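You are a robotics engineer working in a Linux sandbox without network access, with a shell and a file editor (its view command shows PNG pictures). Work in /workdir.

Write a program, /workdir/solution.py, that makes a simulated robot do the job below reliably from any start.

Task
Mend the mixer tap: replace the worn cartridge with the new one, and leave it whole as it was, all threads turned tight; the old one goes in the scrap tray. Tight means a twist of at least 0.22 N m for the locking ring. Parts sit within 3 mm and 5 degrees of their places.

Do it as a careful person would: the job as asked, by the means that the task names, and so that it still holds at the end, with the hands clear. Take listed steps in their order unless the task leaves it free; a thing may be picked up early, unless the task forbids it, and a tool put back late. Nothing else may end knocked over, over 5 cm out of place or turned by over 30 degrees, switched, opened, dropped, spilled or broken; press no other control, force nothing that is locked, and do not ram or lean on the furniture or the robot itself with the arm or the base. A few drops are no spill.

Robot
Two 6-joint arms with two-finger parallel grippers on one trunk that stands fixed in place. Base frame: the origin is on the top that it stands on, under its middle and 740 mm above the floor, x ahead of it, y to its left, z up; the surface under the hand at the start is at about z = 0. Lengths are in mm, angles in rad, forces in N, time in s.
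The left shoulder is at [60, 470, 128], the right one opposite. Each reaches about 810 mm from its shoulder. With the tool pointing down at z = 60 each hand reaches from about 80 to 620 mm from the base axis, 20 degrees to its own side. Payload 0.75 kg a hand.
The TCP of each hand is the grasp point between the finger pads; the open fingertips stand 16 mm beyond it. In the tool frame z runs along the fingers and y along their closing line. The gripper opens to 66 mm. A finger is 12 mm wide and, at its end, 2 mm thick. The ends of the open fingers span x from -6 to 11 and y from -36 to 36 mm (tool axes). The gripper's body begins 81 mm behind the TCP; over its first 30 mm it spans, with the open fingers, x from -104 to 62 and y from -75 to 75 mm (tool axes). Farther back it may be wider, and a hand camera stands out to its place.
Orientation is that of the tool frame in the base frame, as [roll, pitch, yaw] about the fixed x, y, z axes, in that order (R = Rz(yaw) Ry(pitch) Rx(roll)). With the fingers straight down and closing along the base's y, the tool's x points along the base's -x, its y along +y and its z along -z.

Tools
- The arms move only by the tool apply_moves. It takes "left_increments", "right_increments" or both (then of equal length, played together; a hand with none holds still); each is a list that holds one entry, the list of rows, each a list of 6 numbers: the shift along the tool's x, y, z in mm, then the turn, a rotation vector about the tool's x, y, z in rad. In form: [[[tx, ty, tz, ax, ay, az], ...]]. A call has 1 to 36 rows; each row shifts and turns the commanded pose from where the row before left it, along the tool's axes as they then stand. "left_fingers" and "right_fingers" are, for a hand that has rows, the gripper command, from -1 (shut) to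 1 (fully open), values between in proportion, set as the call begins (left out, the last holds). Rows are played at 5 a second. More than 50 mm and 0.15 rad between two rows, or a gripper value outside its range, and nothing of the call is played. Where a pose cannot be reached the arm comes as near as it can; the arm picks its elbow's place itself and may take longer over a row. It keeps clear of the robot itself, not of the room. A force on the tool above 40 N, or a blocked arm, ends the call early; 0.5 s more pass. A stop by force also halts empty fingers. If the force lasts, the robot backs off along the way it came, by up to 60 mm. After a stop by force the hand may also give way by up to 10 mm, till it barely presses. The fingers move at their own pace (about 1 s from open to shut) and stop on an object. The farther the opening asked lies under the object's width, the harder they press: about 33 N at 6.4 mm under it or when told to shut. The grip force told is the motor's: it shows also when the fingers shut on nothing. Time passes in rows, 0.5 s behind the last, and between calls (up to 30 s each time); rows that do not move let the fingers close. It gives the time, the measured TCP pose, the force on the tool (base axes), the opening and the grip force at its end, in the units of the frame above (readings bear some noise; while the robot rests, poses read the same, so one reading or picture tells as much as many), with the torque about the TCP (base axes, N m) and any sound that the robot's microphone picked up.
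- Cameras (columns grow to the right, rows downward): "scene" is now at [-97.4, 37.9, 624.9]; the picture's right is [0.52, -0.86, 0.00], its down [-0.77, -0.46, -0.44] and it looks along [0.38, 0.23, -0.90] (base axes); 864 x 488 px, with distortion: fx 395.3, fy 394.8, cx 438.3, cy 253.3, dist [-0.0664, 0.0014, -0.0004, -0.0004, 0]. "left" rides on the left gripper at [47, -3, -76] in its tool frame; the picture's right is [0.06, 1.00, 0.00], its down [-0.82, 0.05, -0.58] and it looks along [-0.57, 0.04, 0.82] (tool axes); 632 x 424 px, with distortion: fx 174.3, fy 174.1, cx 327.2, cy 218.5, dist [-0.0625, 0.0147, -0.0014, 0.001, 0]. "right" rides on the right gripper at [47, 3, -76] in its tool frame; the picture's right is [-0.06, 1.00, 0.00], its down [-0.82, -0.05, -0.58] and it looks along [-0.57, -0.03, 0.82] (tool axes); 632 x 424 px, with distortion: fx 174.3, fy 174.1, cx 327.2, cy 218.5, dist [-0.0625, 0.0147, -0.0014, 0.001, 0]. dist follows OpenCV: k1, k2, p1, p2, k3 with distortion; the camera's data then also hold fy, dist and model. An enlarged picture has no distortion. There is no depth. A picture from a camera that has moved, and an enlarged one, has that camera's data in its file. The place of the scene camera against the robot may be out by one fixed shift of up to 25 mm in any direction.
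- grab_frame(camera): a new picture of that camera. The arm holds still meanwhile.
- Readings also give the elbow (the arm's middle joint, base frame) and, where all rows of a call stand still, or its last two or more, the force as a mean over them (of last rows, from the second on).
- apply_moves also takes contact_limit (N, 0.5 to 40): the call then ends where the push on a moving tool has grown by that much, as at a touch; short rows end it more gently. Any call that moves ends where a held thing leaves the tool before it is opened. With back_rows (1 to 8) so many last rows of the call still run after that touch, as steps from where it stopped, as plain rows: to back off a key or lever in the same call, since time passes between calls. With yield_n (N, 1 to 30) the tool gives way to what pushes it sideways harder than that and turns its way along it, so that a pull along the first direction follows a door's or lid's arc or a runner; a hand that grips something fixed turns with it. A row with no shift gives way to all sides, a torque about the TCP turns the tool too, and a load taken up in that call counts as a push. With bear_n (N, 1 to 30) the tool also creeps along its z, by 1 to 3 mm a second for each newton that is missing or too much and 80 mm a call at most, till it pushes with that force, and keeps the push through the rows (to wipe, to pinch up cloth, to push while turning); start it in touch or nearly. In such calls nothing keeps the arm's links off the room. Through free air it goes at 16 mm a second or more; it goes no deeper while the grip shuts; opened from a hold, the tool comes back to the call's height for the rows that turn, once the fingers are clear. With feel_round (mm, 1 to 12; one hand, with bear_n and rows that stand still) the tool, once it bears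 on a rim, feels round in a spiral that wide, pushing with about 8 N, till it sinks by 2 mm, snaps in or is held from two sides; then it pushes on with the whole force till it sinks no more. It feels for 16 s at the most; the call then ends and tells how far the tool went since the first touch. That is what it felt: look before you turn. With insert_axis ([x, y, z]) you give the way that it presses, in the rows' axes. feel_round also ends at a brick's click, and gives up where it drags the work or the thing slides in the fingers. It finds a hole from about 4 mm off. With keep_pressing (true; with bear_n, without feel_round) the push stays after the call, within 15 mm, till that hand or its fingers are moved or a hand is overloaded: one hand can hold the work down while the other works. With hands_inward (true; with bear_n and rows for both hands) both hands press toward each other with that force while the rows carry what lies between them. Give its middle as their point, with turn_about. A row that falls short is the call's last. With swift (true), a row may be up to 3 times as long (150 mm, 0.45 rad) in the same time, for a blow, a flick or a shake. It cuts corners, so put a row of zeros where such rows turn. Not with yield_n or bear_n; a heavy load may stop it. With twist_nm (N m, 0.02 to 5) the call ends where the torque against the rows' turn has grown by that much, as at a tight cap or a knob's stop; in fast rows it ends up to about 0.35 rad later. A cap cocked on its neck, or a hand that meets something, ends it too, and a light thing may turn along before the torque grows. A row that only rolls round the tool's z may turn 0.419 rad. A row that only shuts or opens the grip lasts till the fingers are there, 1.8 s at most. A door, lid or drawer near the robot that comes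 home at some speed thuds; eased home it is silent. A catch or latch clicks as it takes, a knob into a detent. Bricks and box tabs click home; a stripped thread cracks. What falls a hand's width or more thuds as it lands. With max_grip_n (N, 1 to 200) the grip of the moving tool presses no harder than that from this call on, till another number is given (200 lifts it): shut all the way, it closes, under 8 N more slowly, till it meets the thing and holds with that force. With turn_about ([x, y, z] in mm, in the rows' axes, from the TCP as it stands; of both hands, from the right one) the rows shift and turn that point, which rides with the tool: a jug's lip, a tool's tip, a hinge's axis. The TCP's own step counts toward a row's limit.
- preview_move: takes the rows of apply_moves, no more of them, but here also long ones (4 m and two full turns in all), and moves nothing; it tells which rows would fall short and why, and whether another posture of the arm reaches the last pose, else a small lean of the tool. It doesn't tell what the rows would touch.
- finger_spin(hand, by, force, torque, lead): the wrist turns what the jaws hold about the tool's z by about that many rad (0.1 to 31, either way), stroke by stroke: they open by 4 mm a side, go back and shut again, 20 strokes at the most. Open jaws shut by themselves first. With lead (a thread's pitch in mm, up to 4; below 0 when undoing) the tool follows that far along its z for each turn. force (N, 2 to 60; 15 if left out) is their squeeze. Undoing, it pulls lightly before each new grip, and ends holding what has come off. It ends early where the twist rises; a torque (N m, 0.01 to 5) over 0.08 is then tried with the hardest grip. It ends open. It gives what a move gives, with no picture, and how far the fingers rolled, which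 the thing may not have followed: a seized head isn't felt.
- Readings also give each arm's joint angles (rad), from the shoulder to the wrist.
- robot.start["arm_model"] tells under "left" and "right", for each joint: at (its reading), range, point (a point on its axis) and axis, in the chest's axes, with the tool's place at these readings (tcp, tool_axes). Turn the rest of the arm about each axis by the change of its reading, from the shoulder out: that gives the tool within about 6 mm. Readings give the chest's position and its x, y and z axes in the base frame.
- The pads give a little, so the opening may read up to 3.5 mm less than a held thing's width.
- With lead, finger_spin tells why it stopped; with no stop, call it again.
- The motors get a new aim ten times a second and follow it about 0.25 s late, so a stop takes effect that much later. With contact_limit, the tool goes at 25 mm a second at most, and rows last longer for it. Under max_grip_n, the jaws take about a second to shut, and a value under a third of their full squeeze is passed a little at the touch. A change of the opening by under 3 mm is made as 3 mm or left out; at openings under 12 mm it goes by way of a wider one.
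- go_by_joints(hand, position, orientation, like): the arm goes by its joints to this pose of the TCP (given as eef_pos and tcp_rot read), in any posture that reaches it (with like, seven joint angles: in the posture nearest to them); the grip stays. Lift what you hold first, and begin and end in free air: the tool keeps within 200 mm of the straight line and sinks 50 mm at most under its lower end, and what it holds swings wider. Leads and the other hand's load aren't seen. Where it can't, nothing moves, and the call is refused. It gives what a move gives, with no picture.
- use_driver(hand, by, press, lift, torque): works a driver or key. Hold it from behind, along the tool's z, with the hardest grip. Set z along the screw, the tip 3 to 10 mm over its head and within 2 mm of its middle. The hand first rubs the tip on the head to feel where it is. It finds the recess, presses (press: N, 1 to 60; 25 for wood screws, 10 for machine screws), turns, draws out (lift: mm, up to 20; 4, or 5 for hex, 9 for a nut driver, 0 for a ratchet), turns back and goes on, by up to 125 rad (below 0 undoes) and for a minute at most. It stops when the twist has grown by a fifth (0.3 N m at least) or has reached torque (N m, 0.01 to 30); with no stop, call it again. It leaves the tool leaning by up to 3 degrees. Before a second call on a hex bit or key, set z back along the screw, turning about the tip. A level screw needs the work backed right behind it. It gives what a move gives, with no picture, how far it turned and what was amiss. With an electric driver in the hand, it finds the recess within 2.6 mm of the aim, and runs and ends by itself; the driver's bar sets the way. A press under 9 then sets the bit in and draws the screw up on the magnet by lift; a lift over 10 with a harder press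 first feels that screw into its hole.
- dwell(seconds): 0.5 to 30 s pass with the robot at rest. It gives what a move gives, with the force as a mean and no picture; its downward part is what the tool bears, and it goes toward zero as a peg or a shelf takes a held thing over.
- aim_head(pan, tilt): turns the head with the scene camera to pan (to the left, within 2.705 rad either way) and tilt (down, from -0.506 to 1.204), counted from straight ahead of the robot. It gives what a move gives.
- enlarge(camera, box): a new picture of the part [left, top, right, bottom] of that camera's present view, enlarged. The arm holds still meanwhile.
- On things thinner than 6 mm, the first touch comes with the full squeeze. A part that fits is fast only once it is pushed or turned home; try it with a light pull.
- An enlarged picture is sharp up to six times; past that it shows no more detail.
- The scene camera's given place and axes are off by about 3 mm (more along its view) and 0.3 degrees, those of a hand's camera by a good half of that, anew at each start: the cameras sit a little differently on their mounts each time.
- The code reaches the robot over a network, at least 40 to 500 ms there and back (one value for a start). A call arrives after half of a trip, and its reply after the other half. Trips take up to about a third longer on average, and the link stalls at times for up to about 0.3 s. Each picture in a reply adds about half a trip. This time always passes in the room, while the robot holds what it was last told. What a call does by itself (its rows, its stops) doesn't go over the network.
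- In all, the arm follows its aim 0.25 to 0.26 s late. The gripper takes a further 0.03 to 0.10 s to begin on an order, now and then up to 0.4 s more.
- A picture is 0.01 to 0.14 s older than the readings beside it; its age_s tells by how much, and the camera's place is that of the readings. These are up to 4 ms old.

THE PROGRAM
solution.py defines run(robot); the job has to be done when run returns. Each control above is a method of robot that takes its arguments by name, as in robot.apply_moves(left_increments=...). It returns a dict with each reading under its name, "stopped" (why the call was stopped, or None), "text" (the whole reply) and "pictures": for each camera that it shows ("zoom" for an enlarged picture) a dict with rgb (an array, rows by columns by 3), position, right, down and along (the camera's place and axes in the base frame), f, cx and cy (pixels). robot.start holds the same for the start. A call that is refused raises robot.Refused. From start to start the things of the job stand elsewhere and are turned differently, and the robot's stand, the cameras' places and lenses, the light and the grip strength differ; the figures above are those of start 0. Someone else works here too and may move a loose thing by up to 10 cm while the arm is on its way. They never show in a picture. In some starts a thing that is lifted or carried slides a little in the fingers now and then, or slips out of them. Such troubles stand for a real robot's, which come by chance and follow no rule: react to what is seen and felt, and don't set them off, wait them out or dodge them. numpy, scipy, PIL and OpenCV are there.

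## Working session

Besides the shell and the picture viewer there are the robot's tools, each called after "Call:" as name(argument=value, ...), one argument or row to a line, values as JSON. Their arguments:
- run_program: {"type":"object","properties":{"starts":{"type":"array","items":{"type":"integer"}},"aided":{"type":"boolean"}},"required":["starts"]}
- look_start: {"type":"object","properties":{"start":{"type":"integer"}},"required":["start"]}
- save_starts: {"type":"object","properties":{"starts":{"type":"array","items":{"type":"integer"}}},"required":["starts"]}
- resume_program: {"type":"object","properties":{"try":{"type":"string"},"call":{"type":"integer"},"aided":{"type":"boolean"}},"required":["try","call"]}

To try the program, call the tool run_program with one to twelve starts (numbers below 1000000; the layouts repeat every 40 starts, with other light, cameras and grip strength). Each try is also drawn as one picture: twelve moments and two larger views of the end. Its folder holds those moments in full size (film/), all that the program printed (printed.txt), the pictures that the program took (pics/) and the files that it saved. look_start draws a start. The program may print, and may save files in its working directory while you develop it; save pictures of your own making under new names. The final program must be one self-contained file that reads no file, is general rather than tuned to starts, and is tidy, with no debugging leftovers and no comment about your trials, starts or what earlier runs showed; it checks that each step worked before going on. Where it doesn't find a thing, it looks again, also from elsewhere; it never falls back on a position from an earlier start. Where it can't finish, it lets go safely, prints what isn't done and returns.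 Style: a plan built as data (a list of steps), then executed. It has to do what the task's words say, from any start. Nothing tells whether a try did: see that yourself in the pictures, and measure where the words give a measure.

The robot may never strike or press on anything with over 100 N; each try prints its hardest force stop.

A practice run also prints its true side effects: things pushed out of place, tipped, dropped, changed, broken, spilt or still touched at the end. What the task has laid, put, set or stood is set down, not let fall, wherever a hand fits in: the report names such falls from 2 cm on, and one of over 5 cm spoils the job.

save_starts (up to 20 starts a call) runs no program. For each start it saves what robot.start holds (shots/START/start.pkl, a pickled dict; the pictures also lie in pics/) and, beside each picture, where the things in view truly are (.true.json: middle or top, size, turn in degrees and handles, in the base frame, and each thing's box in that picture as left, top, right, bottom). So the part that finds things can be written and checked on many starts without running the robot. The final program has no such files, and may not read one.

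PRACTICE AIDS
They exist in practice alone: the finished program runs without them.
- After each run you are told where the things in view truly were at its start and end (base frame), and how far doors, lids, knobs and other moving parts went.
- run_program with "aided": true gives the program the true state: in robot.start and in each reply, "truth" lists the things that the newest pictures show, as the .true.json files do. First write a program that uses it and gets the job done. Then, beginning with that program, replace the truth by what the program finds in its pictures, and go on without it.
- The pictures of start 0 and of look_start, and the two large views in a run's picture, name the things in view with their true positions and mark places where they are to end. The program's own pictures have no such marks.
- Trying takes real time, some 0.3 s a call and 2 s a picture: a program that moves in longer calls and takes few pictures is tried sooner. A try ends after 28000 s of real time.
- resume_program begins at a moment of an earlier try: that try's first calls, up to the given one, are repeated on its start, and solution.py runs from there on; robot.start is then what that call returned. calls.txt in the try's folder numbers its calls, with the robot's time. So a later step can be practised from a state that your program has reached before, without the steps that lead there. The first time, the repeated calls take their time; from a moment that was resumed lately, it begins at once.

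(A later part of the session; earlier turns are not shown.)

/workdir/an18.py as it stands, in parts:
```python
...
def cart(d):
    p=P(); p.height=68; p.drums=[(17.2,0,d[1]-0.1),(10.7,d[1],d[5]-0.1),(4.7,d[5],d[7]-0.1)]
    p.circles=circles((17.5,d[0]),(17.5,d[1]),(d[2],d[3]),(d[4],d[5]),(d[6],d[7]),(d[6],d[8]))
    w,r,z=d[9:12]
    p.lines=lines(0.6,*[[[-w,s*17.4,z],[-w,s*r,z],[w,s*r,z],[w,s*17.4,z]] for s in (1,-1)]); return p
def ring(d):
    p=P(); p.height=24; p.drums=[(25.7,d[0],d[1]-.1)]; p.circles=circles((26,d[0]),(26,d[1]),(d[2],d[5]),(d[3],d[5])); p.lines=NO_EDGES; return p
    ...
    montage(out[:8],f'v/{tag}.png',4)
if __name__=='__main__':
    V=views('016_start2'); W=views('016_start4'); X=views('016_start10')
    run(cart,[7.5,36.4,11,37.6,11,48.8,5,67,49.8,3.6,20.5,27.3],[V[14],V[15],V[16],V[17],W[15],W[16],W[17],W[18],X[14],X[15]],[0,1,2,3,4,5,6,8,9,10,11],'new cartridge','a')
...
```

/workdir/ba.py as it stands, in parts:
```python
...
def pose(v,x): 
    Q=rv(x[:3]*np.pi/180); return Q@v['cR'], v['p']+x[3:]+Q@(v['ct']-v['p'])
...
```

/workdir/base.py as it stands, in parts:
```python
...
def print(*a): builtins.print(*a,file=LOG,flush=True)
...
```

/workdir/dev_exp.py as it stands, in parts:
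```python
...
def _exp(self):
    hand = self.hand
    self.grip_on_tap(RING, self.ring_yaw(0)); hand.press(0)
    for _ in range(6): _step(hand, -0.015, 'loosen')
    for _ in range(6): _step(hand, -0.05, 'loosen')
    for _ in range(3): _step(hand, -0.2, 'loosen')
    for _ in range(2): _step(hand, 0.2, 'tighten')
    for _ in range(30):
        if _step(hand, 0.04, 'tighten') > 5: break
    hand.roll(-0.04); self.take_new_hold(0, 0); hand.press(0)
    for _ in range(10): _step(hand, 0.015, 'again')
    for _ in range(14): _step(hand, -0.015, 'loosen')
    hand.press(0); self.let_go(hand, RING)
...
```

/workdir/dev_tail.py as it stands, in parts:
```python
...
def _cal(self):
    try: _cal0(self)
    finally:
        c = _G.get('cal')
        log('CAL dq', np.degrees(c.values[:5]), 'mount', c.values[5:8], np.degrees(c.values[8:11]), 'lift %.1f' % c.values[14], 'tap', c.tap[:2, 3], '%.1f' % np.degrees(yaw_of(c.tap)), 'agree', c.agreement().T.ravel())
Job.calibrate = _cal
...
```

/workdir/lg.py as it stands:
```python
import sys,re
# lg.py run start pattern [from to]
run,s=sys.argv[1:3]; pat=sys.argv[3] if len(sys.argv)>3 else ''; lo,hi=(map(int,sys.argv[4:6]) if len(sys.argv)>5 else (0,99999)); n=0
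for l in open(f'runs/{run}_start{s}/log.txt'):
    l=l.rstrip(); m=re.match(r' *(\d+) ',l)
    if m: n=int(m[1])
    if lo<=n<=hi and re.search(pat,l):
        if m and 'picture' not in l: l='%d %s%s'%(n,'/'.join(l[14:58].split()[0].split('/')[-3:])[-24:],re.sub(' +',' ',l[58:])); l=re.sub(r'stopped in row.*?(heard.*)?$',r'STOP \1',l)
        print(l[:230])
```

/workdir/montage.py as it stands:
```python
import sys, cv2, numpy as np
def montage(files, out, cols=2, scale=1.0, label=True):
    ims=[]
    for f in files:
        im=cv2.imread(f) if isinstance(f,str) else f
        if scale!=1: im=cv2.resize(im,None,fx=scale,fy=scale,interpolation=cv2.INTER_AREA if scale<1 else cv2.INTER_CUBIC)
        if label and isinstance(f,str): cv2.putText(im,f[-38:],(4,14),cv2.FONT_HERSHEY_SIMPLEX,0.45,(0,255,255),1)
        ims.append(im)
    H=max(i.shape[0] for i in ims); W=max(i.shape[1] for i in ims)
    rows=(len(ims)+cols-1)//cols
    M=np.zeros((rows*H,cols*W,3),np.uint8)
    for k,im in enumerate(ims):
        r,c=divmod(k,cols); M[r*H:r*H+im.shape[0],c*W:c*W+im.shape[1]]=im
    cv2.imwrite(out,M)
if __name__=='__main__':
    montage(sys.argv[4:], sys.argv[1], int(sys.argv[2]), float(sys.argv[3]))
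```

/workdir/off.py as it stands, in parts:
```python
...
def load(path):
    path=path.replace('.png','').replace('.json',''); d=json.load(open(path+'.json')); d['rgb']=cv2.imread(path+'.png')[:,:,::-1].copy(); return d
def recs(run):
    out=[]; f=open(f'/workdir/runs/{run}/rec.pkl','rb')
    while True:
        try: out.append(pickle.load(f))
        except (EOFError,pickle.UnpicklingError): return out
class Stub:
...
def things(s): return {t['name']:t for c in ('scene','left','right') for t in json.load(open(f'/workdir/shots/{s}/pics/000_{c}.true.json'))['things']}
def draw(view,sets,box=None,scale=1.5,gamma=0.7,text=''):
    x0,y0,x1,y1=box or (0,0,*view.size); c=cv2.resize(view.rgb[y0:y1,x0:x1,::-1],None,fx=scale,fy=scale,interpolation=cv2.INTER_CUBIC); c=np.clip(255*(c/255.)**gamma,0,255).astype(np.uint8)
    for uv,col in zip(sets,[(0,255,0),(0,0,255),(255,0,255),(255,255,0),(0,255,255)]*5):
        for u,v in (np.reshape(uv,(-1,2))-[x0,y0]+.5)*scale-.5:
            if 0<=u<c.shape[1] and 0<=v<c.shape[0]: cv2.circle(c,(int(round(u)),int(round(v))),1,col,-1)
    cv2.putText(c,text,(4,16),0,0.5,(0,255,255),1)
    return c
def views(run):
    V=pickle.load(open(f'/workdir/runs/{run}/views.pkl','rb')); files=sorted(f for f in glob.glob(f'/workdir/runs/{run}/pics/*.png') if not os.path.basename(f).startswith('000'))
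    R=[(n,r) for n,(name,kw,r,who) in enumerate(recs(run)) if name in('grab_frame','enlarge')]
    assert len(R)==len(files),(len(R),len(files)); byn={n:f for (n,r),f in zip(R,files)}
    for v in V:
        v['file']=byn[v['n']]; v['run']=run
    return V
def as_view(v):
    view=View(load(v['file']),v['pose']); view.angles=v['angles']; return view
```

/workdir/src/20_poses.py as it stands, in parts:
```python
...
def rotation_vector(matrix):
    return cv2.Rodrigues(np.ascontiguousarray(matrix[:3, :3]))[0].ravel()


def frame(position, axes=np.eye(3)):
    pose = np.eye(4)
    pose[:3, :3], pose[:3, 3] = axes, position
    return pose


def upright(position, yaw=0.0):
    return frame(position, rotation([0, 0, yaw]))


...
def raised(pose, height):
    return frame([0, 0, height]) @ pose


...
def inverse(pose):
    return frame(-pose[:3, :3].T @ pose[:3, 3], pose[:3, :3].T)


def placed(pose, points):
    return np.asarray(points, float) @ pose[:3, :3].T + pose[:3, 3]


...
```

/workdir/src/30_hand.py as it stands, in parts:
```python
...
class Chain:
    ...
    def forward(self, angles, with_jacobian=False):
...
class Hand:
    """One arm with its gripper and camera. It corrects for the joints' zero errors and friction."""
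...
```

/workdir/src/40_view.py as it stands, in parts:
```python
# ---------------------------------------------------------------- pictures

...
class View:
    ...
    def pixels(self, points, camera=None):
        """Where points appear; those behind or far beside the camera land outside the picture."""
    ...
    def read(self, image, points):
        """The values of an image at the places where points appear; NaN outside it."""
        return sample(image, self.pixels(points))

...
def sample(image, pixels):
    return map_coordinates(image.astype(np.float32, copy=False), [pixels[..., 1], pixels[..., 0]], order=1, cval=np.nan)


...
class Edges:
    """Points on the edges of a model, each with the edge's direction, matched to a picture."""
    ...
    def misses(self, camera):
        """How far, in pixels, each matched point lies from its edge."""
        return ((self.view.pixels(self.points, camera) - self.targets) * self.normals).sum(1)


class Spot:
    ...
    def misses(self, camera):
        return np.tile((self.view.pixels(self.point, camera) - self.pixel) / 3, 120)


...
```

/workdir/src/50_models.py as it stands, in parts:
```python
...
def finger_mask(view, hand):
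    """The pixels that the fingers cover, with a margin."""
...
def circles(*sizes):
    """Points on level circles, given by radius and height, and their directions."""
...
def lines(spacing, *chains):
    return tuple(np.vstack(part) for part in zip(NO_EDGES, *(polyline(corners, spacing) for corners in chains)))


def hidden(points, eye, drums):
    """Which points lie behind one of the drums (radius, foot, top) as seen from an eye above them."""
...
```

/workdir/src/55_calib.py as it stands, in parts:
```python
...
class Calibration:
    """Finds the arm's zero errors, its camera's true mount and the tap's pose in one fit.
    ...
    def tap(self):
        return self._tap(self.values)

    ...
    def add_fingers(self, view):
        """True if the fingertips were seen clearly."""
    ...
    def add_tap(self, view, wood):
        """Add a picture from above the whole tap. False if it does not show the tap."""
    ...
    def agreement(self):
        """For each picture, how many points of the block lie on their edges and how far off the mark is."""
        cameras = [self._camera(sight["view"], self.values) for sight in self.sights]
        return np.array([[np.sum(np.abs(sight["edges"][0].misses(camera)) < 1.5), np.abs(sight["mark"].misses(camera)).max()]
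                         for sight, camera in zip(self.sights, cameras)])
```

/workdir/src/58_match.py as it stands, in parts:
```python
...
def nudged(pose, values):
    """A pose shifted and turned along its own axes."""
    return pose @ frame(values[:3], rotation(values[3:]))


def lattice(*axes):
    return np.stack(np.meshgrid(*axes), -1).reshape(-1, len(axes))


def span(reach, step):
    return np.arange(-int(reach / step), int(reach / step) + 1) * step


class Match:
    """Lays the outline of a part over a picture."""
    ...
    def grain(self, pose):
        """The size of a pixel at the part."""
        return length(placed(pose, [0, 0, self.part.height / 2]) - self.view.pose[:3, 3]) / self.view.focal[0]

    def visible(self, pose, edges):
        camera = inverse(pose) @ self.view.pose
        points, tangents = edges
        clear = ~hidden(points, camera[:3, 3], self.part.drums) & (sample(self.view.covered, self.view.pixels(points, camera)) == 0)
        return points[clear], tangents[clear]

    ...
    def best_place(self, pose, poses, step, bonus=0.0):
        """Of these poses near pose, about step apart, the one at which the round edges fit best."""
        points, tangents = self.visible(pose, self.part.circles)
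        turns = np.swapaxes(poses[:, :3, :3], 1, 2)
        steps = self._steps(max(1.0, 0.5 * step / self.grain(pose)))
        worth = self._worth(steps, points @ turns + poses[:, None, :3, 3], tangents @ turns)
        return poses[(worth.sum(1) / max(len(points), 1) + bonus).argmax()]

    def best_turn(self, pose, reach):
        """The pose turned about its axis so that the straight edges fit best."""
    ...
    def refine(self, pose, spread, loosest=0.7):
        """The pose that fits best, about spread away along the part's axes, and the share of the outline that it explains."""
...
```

View /workdir/v/a.png

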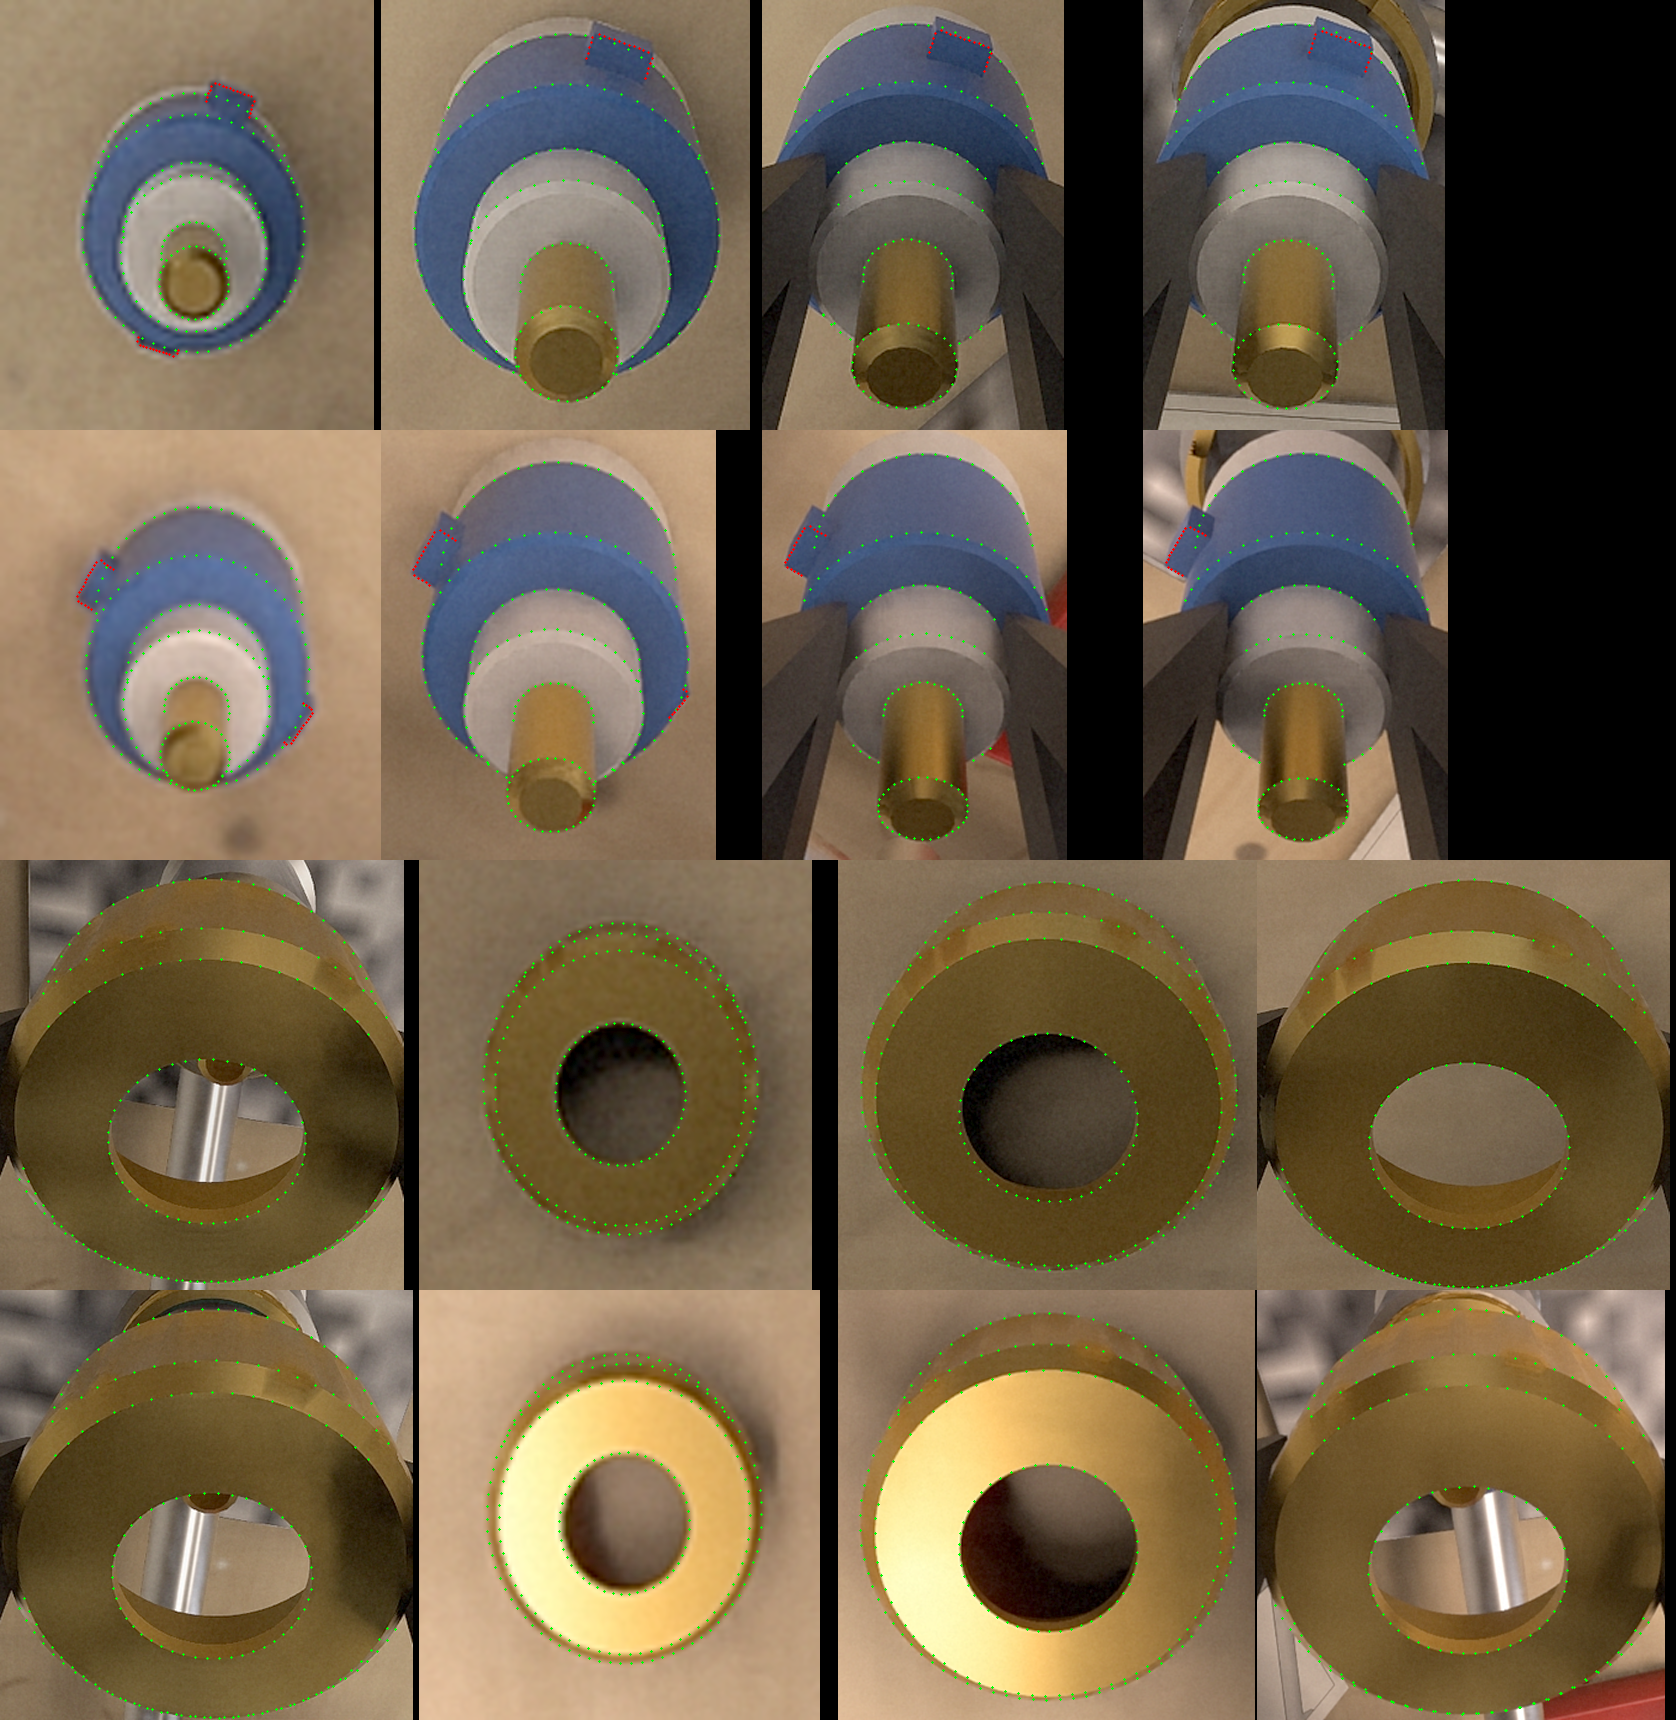

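```bash
cd /workdir && grep -h CAL runs/01[4567]*/log.txt | cut -c1-200; python3 - <<'E'
from off import *
T=things(0)
for k,t in T.items(): print(k,{a:b for a,b in t.items() if a not in('box',)})
E
python3 lg.py 016 2 'set_down/press|close_on|picture' | head -50
```

```text
CAL dq [-0.09  0.4  -0.05 -1.91  2.08] mount [-0.08  0.14  0.67] [-0.32  0.13  0.09] lift 6.8 tap [326.67  20.4 ] 90.5 agree [97.   86.   94.   42.    0.41  0.25  0.15  0.27]
CAL dq [-0.13  0.04 -1.54  0.98  0.83] mount [ 0.32 -0.78  0.83] [-0.1  -0.02 -0.01] lift 3.1 tap [219.68  22.89] 90.7 agree [122.    80.    92.   124.     0.58   0.12   0.2    0.15]
CAL dq [-0.18  0.2   1.45 -0.7   0.64] mount [-1.04  0.07  0.29] [-0.05  0.2   0.14] lift 0.2 tap [317.51  17.36] 89.6 agree [101.    86.   130.    97.     0.09   0.2    0.25   0.54]
CAL dq [-0.07  0.3   2.82 -1.64  1.42] mount [-0.64 -1.36 -1.93] [-0.17  0.2   0.15] lift 1.9 tap [167.04 -34.26] 90.0 agree [110.    95.   120.   103.     0.18   0.3    0.28   0.62]
CAL dq [-0.32  0.45 -0.02 -1.67  1.41] mount [ 0.28 -0.06  1.4 ] [-0.35  0.12  0.08] lift 5.8 tap [325.8   21.53] 89.8 agree [96.   89.   92.   43.    0.44  0.2   0.06  0.32]
CAL dq [-0.07 -0.14 -2.26 -1.6   4.44] mount [ 1.45 -2.92 -0.62] [-0.07  0.13 -0.07] lift 2.5 tap [139.39 133.5 ] -89.0 agree [ 87.   102.    71.    80.     0.22   0.16   0.16   0.27]
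CAL dq [-0.18  0.04 -1.54  1.02  0.92] mount [ 0.25 -0.78  1.19] [-0.09 -0.02 -0.01] lift 3.1 tap [219.64  23.05] 90.8 agree [122.    77.    91.   124.     0.54   0.15   0.23   0.17]
CAL dq [-0.09  0.06  1.45 -0.62  0.92] mount [-1.34  0.28  0.2 ] [-0.08  0.2   0.14] lift 0.2 tap [317.86  17.2 ] 89.9 agree [107.    87.   124.   100.     0.09   0.15   0.17   0.25]
CAL dq [-0.01  0.04  2.82 -1.49  0.69] mount [-1.22 -1.11 -1.61] [-0.1   0.19  0.14] lift 1.6 tap [167.5  -34.59] 89.2 agree [110.    90.   119.   104.     0.23   0.24   0.19   0.25]
CAL dq [-0.26  0.52  0.07 -2.    0.2 ] mount [ 0.28 -0.02  0.5 ] [-0.24  0.01  0.  ] lift 6.0 tap [325.91  20.33] 88.6 agree [ 97.    91.    86.   126.     0.3    0.28   0.24   0.22]
CAL dq [-0.18  0.07 -1.55  1.01  0.91] mount [ 0.24 -0.74  0.93] [-0.09 -0.03 -0.02] lift 2.9 tap [219.63  23.15] 90.7 agree [123.    73.    91.   122.     0.56   0.13   0.19   0.17]
CAL dq [-0.12  0.13  1.45 -0.65  0.71] mount [-1.31  0.31  0.35] [-0.08  0.19  0.13] lift 0.4 tap [317.87  17.26] 89.7 agree [103.    87.   128.   102.     0.08   0.16   0.2    0.31]
CAL dq [-0.43 -0.17  1.73 -2.77  1.8 ] mount [-0.04  2.03 -1.16] [-0.23  0.07  0.03] lift 0.5 tap [323.96  17.17] 89.8 agree [101.    99.    84.   129.     0.16   0.18   0.31   0.16]
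CAL dq [ 0.05  0.41  3.45 -1.1  -2.88] mount [ 0.55  0.47 -2.87] [0.14 0.07 0.05] lift 6.1 tap [313.38  11.38] 87.1 agree [117.    71.    75.   119.     0.46   0.83   0.54   0.4 ]
CAL dq [-0.04 -0.01  2.84 -1.32 -0.03] mount [-1.05 -0.95 -1.08] [-0.16  0.12  0.09] lift 2.0 tap [167.33 -34.1 ] 88.5 agree [115.    91.   120.   106.     0.14   0.12   0.14   0.19]
CAL dq [-0.03 -0.14 -2.26 -1.65  4.45] mount [ 1.48 -2.93 -0.66] [-0.07  0.13 -0.06] lift 2.7 tap [139.44 133.27] -89.0 agree [ 88.   102.    72.    84.     0.23   0.13   0.18   0.25]
CAL dq [-0.42 -0.18  1.77 -2.78  1.51] mount [ 0.03  1.87 -1.45] [-0.22  0.06  0.03] lift 0.3 tap [323.85  16.99] 89.5 agree [101.   101.    83.   132.     0.16   0.13   0.16   0.08]
CAL dq [-0.15  0.15  2.79 -1.44  1.61] mount [-1.4  -0.87 -1.48] [-0.11  0.18  0.13] lift 1.2 tap [167.45 -34.2 ] 90.1 agree [113.    93.   123.   105.     0.18   0.23   0.19   0.24]
new cartridge {'name': 'new cartridge', 'centre': [401.0, 157.0, 34.0], 'size': [35.0, 41.0, 68.0], 'yaw': 57.0, 'tilt': 0, 'foot_top_z': [0.0, 68.0]}
locking ring {'name': 'locking ring', 'centre': [320.0, 20.0, 141.0], 'size': [52.0, 52.0, 24.0], 'yaw': -90.0, 'tilt': 0, 'foot_top_z': [129.0, 153.0]}
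tap lever {'name': 'tap lever', 'centre': [320.0, 58.0, 177.0], 'size': [121.0, 45.0, 45.0], 'yaw': -90.0, 'tilt': 0, 'foot_top_z': [155.0, 200.0]}
tray {'name': 'tray', 'top': [227.0, 398.0, 4.0], 'size': [134.0, 94.0], 'yaw': -119.0}
scrap tray {'name': 'scrap tray', 'centre': [227.0, 398.0, 13.0], 'size': [140.0, 100.0, 25.0], 'yaw': -119.0, 'tilt': 0, 'foot_top_z': [0.0, 25.0]}
leaflet {'name': 'leaflet', 'centre': [577.0, 167.0, 133.0], 'size': [420.0, 193.0, 265.0], 'yaw': -85.0, 'tilt': 0, 'foot_top_z': [0.0, 265.0]}
   2        picture survey
   3        picture survey
   5        picture calibrate
   6        picture calibrate
   9        picture calibrate
  11        picture calibrate
  13        picture calibrate
34 _on_tap/close_on/fingers p -0.5 -0.6 175.9 tilt 0.4 q6-0.57 F -5.2 8.8 -0.5 tw-0.02 wu -1 w 43.0
  41        picture remove_lever/in_hand
51 park/set_down/press p 100.8 189.7 20.0 tilt 0.4 q6-0.42 F 0.4 -2.6 -0.9 tw-0.03 wu 10 w 43.0
68 _on_tap/close_on/fingers p 0.1 -0.3 150.6 tilt 0.2 q6-2.70 F 8.4-15.1 4.3 tw-0.06 wu -0 w 51.6
77 ew_hold/close_on/fingers p -0.4 -0.6 152.4 tilt 0.4 q6-2.70 F -4.8 9.1 -1.9 tw-0.03 wu 3 w 52.6
91 ew_hold/close_on/fingers p 0.2 0.2 153.1 tilt 0.0 q6-2.70 F 8.7-13.7 -0.8 tw 0.04 wu -8 w 53.0
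102 ew_hold/close_on/fingers p 0.1 0.1 153.8 tilt 0.2 q6-2.70 F -4.4 6.3 1.1 tw 0.07 wu -4 w 52.8
 109        picture remove_ring/in_hand
120 park/set_down/press p 441.4 389.4 20.0 tilt 0.4 q6 2.40 F -4.1 0.0 0.9 tw 0.05 wu -6 w 52.8
136 _on_tap/close_on/fingers p 0.1 0.5 170.1 tilt 0.2 q6-0.57 F 10.9-17.7 3.9 tw 0.01 wu -1 w 20.6
 140        picture scrap_worn/in_hand
 142        picture scrap_worn/tray_seen
149 crap_worn/set_down/press p 259.1 319.1 62.1 tilt 0.1 q6 1.20 F 1.1 -1.6 0.0 tw 0.07 wu -3 w 20.6
 153        picture
 155        picture
 158        picture fit_new/pick/sight
 159        picture fit_new/pick/sight
 162        picture fit_new/pick/sight
174 pick/close_on/fingers p 189.5 106.0 56.3 tilt 0.1 q6 0.30 F 4.8-10.9 -1.2 tw 0.03 wu 1 w 20.2
 177        picture fit_new/in_hand
 179        picture fit_new/bring_over/in_hand
 216        picture
 219        picture fit_ring/pick/sight
 220        picture fit_ring/pick/sight
 223        picture fit_ring/pick/sight
240 pick/close_on/fingers p 442.4 389.1 20.3 tilt 0.8 q6 0.05 F 6.5 -0.9 -0.9 tw-0.02 wu -8 w 52.1
 243        picture fit_ring/in_hand
 245        picture fit_ring/bring_over/in_hand
282 ew_hold/close_on/fingers p 0.6 -0.3 154.6 tilt 0.3 q6 2.70 F 4.1 -7.2 2.4 tw 0.00 wu -4 w 51.6
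296 ew_hold/close_on/fingers p 0.2 -0.3 151.3 tilt 0.1 q6 2.70 F 12.4-19.8 3.8 tw 0.01 wu -7 w 52.3
307 ew_hold/close_on/fingers p -0.3 -0.5 150.9 tilt 0.2 q6 2.71 F -0.6 2.4 3.9 tw 0.00 wu -11 w 53.0
```

```bash
cd /workdir && cat > an19.py <<'E'
from off import *
import off
def recal(run):
    R=recs(run); V=views(run); start=R[0][2]
    for c in start['pictures']: start['pictures'][c]['rgb']=load(f'runs/{run}/pics/000_{c}')['rgb']
    C=[v for v in V if v['who'].startswith('calibrate')]; hand=Hand(Stub(start),C[0]['side']); hand.width=C[0]['width']
    cal=Calibration(hand); cal.origin=upright(C[0]['tap'][:3,3]); wood=V[-1]['woods'][hand.side]
    for k,v in enumerate(C):
        view=as_view(v); view.pose=hand.true.forward(view.angles)@hand.mount
        if k==0: cal.add_fingers(view)
        else: cal.add_tap(view,wood)
    return hand,cal,V
def fit(view,part,pose,held):
    m=Match(view,part); g=lattice(span(6,1.),span(6,1.),span(7,1.)); pose=m.best_place(pose,np.array([frame(x)@pose for x in g]),1.); pose=m.best_turn(pose,0.2)
    return m.refine(pose,[3,3,5,.01,.01,.1],0.8)
if __name__=='__main__':
  from an18 import cart,ring
  C=cart([12.95,37.6,11.07,38.65,11.06,49.56,4.9,67,50.67,3.52,20.75,28.55]); Rg=ring([-.75,21.52,23.57,12.24,0,24])
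  for top,size in ((40,0),(36,0),(40,-1.2)):
    off.BLOCK_TOP=top; off.BLOCK=np.array([85.,75])+size
    for run in ('016_start2','016_start4','016_start10'):
        hand,cal,V=recal(run); zs=[]
        for v in V:
            if v['who'].endswith('sight') and 'zoom' in v['file']:
                view=as_view(v); view.pose=hand.true.forward(view.angles)@hand.mount; hand.width=v['width']; view.covered=finger_mask(view,hand)
                new='new' in v['who']; pose,share=fit(view,C if new else Rg,raised(v['places']['new cartridge' if new else 'locking ring'],2),False); zs.append('%s %.1f (%.2f)'%('C' if new else 'R',pose[2,3],share))
        print(top,size,run,np.degrees(cal.values[:5]),cal.values[5:8],'lift %.1f'%cal.values[14],cal.tap[:2,3],cal.agreement()[:,0],cal.agreement()[:,1].max().round(2),zs)
E
time python3 an19.py
```

```text
40 0 016_start2 [-0.43 -0.17  1.73 -2.77  1.8 ] [-0.04  2.03 -1.16] lift 0.5 [323.96  17.17] [101.  99.  84. 129.] 0.31 ['C 2.2 (0.88)', 'C 2.5 (0.96)', 'R 7.9 (0.73)', 'R 6.8 (0.89)']
40 0 016_start4 [-0.04 -0.01  2.84 -1.32 -0.03] [-1.05 -0.95 -1.08] lift 2.0 [167.33 -34.1 ] [115.  91. 120. 106.] 0.19 ['C 3.7 (0.90)', 'C 4.0 (0.92)', 'R 8.5 (0.91)', 'R 6.7 (0.86)']
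40 0 016_start10 [-0.18  0.07 -1.55  1.01  0.91] [ 0.24 -0.74  0.93] lift 2.9 [219.63  23.15] [123.  73.  91. 122.] 0.56 ['C 1.6 (0.90)', 'C 2.6 (0.92)']
36 0 016_start2 [-0.45 -0.26  1.68 -2.66  1.95] [-1.86  2.76 -0.33] lift -2.6 [324.07  17.53] [100.  91.  82. 128.] 0.47 ['C -1.5 (0.89)', 'C -1.2 (0.96)', 'R 4.6 (0.73)', 'R 3.1 (0.89)']
36 0 016_start4 [-0.02 -0.08  2.81 -1.23 -0.1 ] [-2.8  -0.18  0.61] lift 0.2 [167.49 -33.81] [113.  91. 118. 105.] 0.14 ['C 0.5 (0.91)', 'C 0.8 (0.92)', 'R 5.1 (0.91)', 'R 3.2 (0.85)']
36 0 016_start10 [-0.11  0.16 -1.57  0.85  0.89] [-1.51  0.22  0.75] lift 0.5 [219.92  22.78] [121.  74.  89. 121.] 0.14 ['C -1.1 (0.90)', 'C -0.3 (0.92)']
40 -1.2 016_start2 [-0.54 -0.3   1.7  -2.54  2.09] [-1.68  2.7  -0.4 ] lift -4.0 [323.74  17.95] [ 98.  87.  81. 124.] 0.48 ['C -1.9 (0.88)', 'C -1.6 (0.96)', 'R 4.2 (0.74)', 'R 2.7 (0.88)']
40 -1.2 016_start4 [-0.11 -0.08  2.84 -1.17 -0.07] [-2.57 -0.26  0.66] lift -0.9 [167.33 -33.5 ] [110.  85. 114.  98.] 0.18 ['C -0.4 (0.90)', 'C 0.3 (0.92)', 'R 4.4 (0.92)', 'R 2.5 (0.85)']
40 -1.2 016_start10 [-0.11  0.16 -1.53  0.84  0.72] [-1.24  0.12  0.17] lift -0.5 [219.78  22.68] [121.  71.  86. 118.] 0.13 ['C -1.4 (0.90)', 'C -0.7 (0.92)']
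real	1m32.477s
user	1m23.039s
sys	0m6.479s
```

```bash
cd /workdir && python3 - <<'E'
from off import *
for r in ('015_start0','015_start1','015_start4'):
    print(r,[(k,v['who']) for k,v in enumerate(views(r))])
V=views('016_start2'); W=views('016_start4'); X=views('016_start10')
out=[]
for v in (V[7],W[8],X[7],V[4],W[5],X[6]):
    view=as_view(v); out.append(draw(view,[],scale=1.0,gamma=0.6,text=v['who']))
montage(out,'v/a.png',3)
E
```

```text
015_start0 [(0, 'survey'), (1, 'survey'), (2, 'calibrate'), (3, 'calibrate'), (4, 'calibrate'), (5, 'calibrate'), (6, 'calibrate'), (7, ''), (8, ''), (9, ''), (10, ''), (11, ''), (12, ''), (13, ''), (14, ''), (15, ''), (16, ''), (17, '')]
015_start1 [(0, 'survey'), (1, 'survey'), (2, 'calibrate'), (3, 'calibrate'), (4, 'calibrate'), (5, 'calibrate'), (6, 'calibrate'), (7, ''), (8, ''), (9, ''), (10, ''), (11, ''), (12, ''), (13, ''), (14, ''), (15, ''), (16, ''), (17, ''), (18, ''), (19, '')]
015_start4 [(0, 'survey'), (1, 'survey'), (2, 'calibrate'), (3, 'calibrate'), (4, 'calibrate'), (5, 'calibrate'), (6, 'calibrate'), (7, 'calibrate'), (8, ''), (9, ''), (10, ''), (11, ''), (12, ''), (13, ''), (14, ''), (15, ''), (16, ''), (17, ''), (18, ''), (19, '')]
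```

View /workdir/v/a.png

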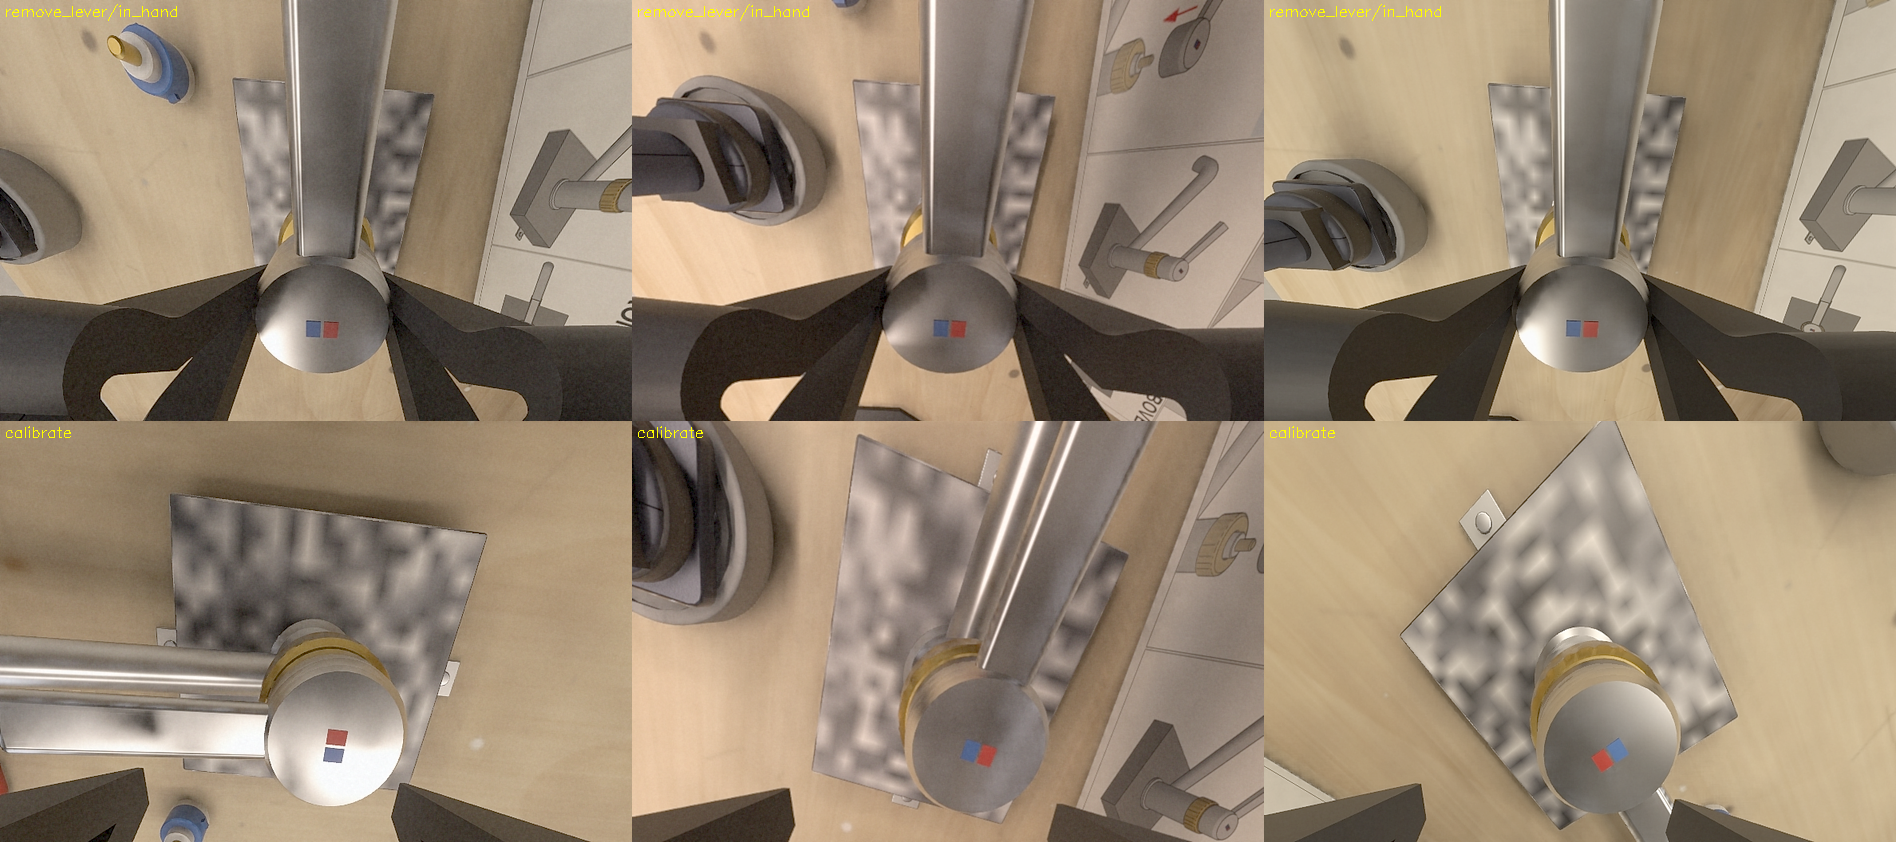

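```bash
cd /workdir && cat > an20.py <<'E'
from off import *
import off
from an19 import recal
off.BLOCK=np.array([84.1,74.1])
class P: pass
def lever(d):
    r,a,b,h,w,z0,z1,w2=d
    p=P(); p.height=35; p.drums=[(r-.3,0,34.9)]; p.circles=circles((r,35))
    sq=[[[-h,s*a,35.1],[h,s*a,35.1],[h,s*b,35.1],[-h,s*b,35.1],[-h,s*a,35.1]] for s in (1,-1)]
    p.lines=tuple(np.vstack(x) for x in zip(lines(0.65,*sq),lines(1.77,*[[[26,s*w,z0],[92,s*w2,z1]] for s in (1,-1)]))); return p
d=np.array([21.3,0.3,5.2,2.5,9,31.5,42,9.]); data=[]
for run in ('016_start2','016_start4','016_start10'):
    hand,cal,V=recal(run)
    for v in V[3:]:
        if v['who'] in('calibrate','remove_lever/in_hand'):
            view=as_view(v); view.pose=hand.true.forward(view.angles)@hand.mount; hand.width=v['width']; view.covered=finger_mask(view,hand)
            held=v['extra'] is not None
            pose=hand.true.forward(view.angles)@v['extra'] if held else raised(cal.tap,155)
            data.append([view,pose,held,pose])
free=list(range(8)); make=lever
for it in range(4):
    E=[]
    for x in data: x[1],share=Match(x[0],make(d)).refine(x[1],[2,2,2,.02,.02,.03] if x[2] else [1,1,.1,.001,.001,.02],1.5 if it==0 else 0.7); x[4:]=[share]
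    part=make(d); allp=np.vstack([part.circles[0],part.lines[0]]); allt=np.vstack([part.circles[1],part.lines[1]])
    for view,pose,held,v,share in data:
        cam=inverse(pose)@view.pose; m=Match(view,part); vis=~hidden(allp,cam[:3,3],part.drums)&(sample(view.covered,view.pixels(allp,cam))==0)
        e=Edges(view,cam,allp[vis],allt[vis],m.channels,max(3,round((1.0 if it<2 else 0.5)/m.grain(pose))),0.06); E.append((e,np.flatnonzero(vis)[e.found]))
    D=[]
    for k in free:
        q=make(d+1e-6*np.eye(len(d))[k]); D.append((np.vstack([q.circles[0],q.lines[0]])-allp)/1e-6)
    def res(x):
        pts=allp+sum(a*b for a,b in zip(x,D)); out=[]
        for k,((e,idx),(view,pose,held,v,sh)) in enumerate(zip(E,data)):
            val=x[len(free)+6*k:][:6]; e.points=pts[idx]; new=nudged(pose,val*[1,1,1,.01,.01,.01]); dv=inverse(v)@new; dv=np.r_[dv[:3,3],100*rotation_vector(dv)]
            out+= [e.misses(inverse(new)@view.pose), dv*([.01,.01,.01,.3,.3,.01] if held else [.01,.01,1,2,2,.01])]
        return np.concatenate(out)
    f=least_squares(res,np.zeros(len(free)+6*len(data)),loss='cauchy',f_scale=0.7,max_nfev=8); d[free]+=f.x[:len(free)]
    for k,x in enumerate(data): x[1]=nudged(x[1],f.x[len(free)+6*k:][:6]*[1,1,1,.01,.01,.01])
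    print(d,np.array([x[4] for x in data]))
out=[]; part=make(d)
for view,pose,held,v,share in data:
    print(held,(inverse(v)@pose)[:3,3],np.degrees(rotation_vector(inverse(v)@pose)))
    m=Match(view,part); uv=[view.pixels(placed(pose,m.visible(pose,e)[0])) for e in (part.circles,part.lines)]; c=np.vstack(uv); lo=np.maximum(c.min(0)-15,0).astype(int); hi=np.minimum(c.max(0)+15,view.size).astype(int)
    out.append(draw(view,uv,(*lo,*hi),480/(hi-lo).max()))
montage(out[1:9],'v/a.png',4)
E
time python3 an20.py
```

```text
[21.    0.31  5.07  2.79  8.92 30.02 39.46  9.51] [0.64 0.6  0.47 0.55 0.65 0.65 0.5  0.47 0.58 0.6  0.78 0.55 0.54 0.5  0.53 0.82]
[20.77  0.32  5.06  3.03  8.89 29.72 38.97  9.44] [0.77 0.78 0.77 0.6  0.68 0.7  0.87 0.61 0.6  0.69 0.77 0.74 0.87 0.67 0.56 0.83]
[20.69  0.34  5.03  3.04  8.84 29.61 39.31  9.21] [0.85 0.96 0.84 0.86 0.68 0.84 0.87 0.82 0.74 0.75 0.79 0.81 0.91 0.91 0.87 0.83]
[20.69  0.35  5.03  3.04  8.85 29.42 39.6   9.17] [0.82 0.95 0.87 0.89 0.68 0.87 0.88 0.85 0.76 0.78 0.78 0.81 0.91 0.9  0.92 0.82]
False [ 0.12 -0.1   0.53] [ 0.08  0.02 -0.27]
False [-0.22 -0.56 -0.59] [-1.34  0.03  0.84]
False [ 0.26  1.51 -0.3 ] [ 1.96 -0.02 -1.03]
False [-0.25 -0.07 -0.04] [ 0.09  0.15 -0.13]
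True [ 0.96 -0.87  1.52] [ 0.13 -1.46  1.18]
False [1.22 0.09 1.09] [ 0.05 -1.3  -0.04]
False [-0.34 -0.2   0.29] [ 0.01 -0.11  0.46]
False [ 1.37  0.06 -0.45] [ 0.03 -2.43  0.15]
False [-1.13  0.06  0.58] [ 0.02  1.15 -0.47]
False [0.26 1.42 0.49] [ 1.84 -0.12 -0.42]
True [1.29 0.02 0.71] [ 0.38 -1.27 -0.04]
False [-1.29  0.14 -0.78] [ 0.14  1.87 -0.51]
False [-0.05  0.05 -0.42] [-0.06 -0.1   0.65]
False [1.8 0.3 0.1] [ 0.15 -2.84  0.26]
False [-0.77 -0.07 -0.02] [ 0.03  1.01 -0.23]
True [0.66 0.02 2.01] [ 0.73 -0.82  0.1 ]
real	1m0.080s
user	1m3.459s
sys	0m0.370s
```

View /workdir/v/a.png

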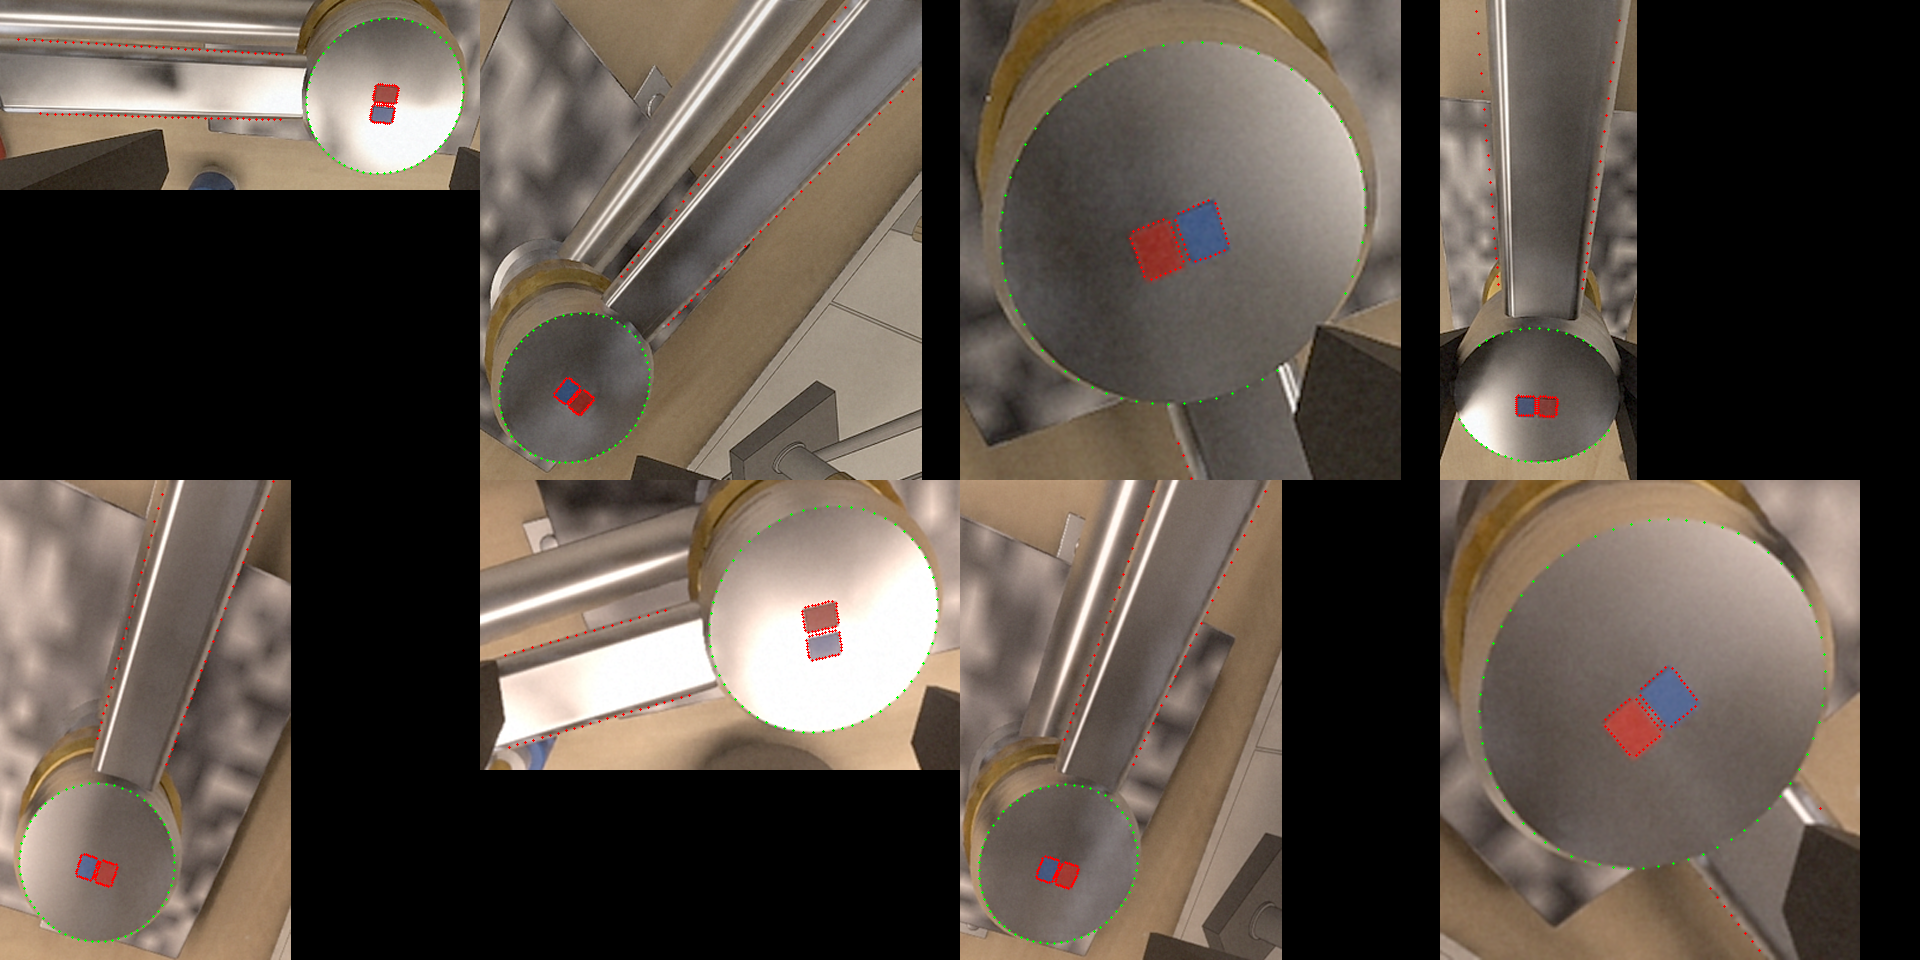

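```bash
cd /workdir && python3 - <<'E'
s=open('an20.py').read()
s=s.replace("r,a,b,h,w,z0,z1,w2=d","r,a,b,h,z=d").replace("35.1]","z]").replace("p.lines=tuple(np.vstack(x) for x in zip(lines(0.65,*sq),lines(1.77,*[[[26,s*w,z0],[92,s*w2,z1]] for s in (1,-1)])))","p.lines=lines(0.65,*sq)")
s=s.replace("np.array([21.3,0.3,5.2,2.5,9,31.5,42,9.])","np.array([20.7,0.33,5.03,3.03,35.2])").replace("range(8))","range(5))").replace("range(4):","range(3):")
open('an20.py','w').write(s)
E
time python3 an20.py
```

```text
[20.6   0.31  4.99  3.05 36.06] [0.86 0.88 0.74 0.89 0.85 0.89 0.93 0.75 0.84 0.84 0.76 0.88 1.   0.81 0.9  0.78]
[20.6   0.31  4.99  3.05 36.08] [0.91 1.   0.92 0.92 0.95 0.91 0.95 0.9  0.91 0.92 0.91 0.93 1.   0.91 0.92 0.92]
[20.6   0.31  4.99  3.05 36.08] [0.91 1.   0.92 0.92 0.96 0.92 0.93 0.9  0.92 0.92 0.91 0.93 1.   0.91 0.92 0.92]
False [ 0.27 -0.1   0.15] [ 0.03 -0.04  0.19]
False [-0.14  0.01 -0.53] [-0.05  0.04 -0.04]
False [ 0.35  0.45 -0.58] [ 0.03 -0.08  0.15]
False [-0.38 -0.06  0.1 ] [ 0.09  0.02 -0.09]
True [-0.41 -0.73  0.74] [0.35 0.34 0.17]
False [0.57 0.13 0.93] [ 0.08 -0.01 -0.07]
False [-0.39 -0.38  0.56] [0.05 0.04 0.05]
False [ 0.04  0.06 -0.84] [-0.02 -0.1   0.44]
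False [-0.57  0.16  0.48] [ 0.1   0.01 -0.26]
False [0.24 0.34 0.12] [ 0.02 -0.05 -0.51]
True [0.37 0.03 0.22] [ 0.37  0.14 -0.21]
False [0.26 0.21 0.01] [ 0.09 -0.01  0.13]
False [-0.07 -0.2  -0.16] [-0.04  0.07 -0.15]
False [ 0.2   0.21 -0.36] [ 0.   -0.07  0.48]
False [-0.32 -0.03 -0.02] [ 0.05  0.01 -0.22]
True [-0.08  0.07  1.63] [0.77 0.36 0.31]
real	0m40.647s
user	0m42.555s
sys	0m0.360s
```

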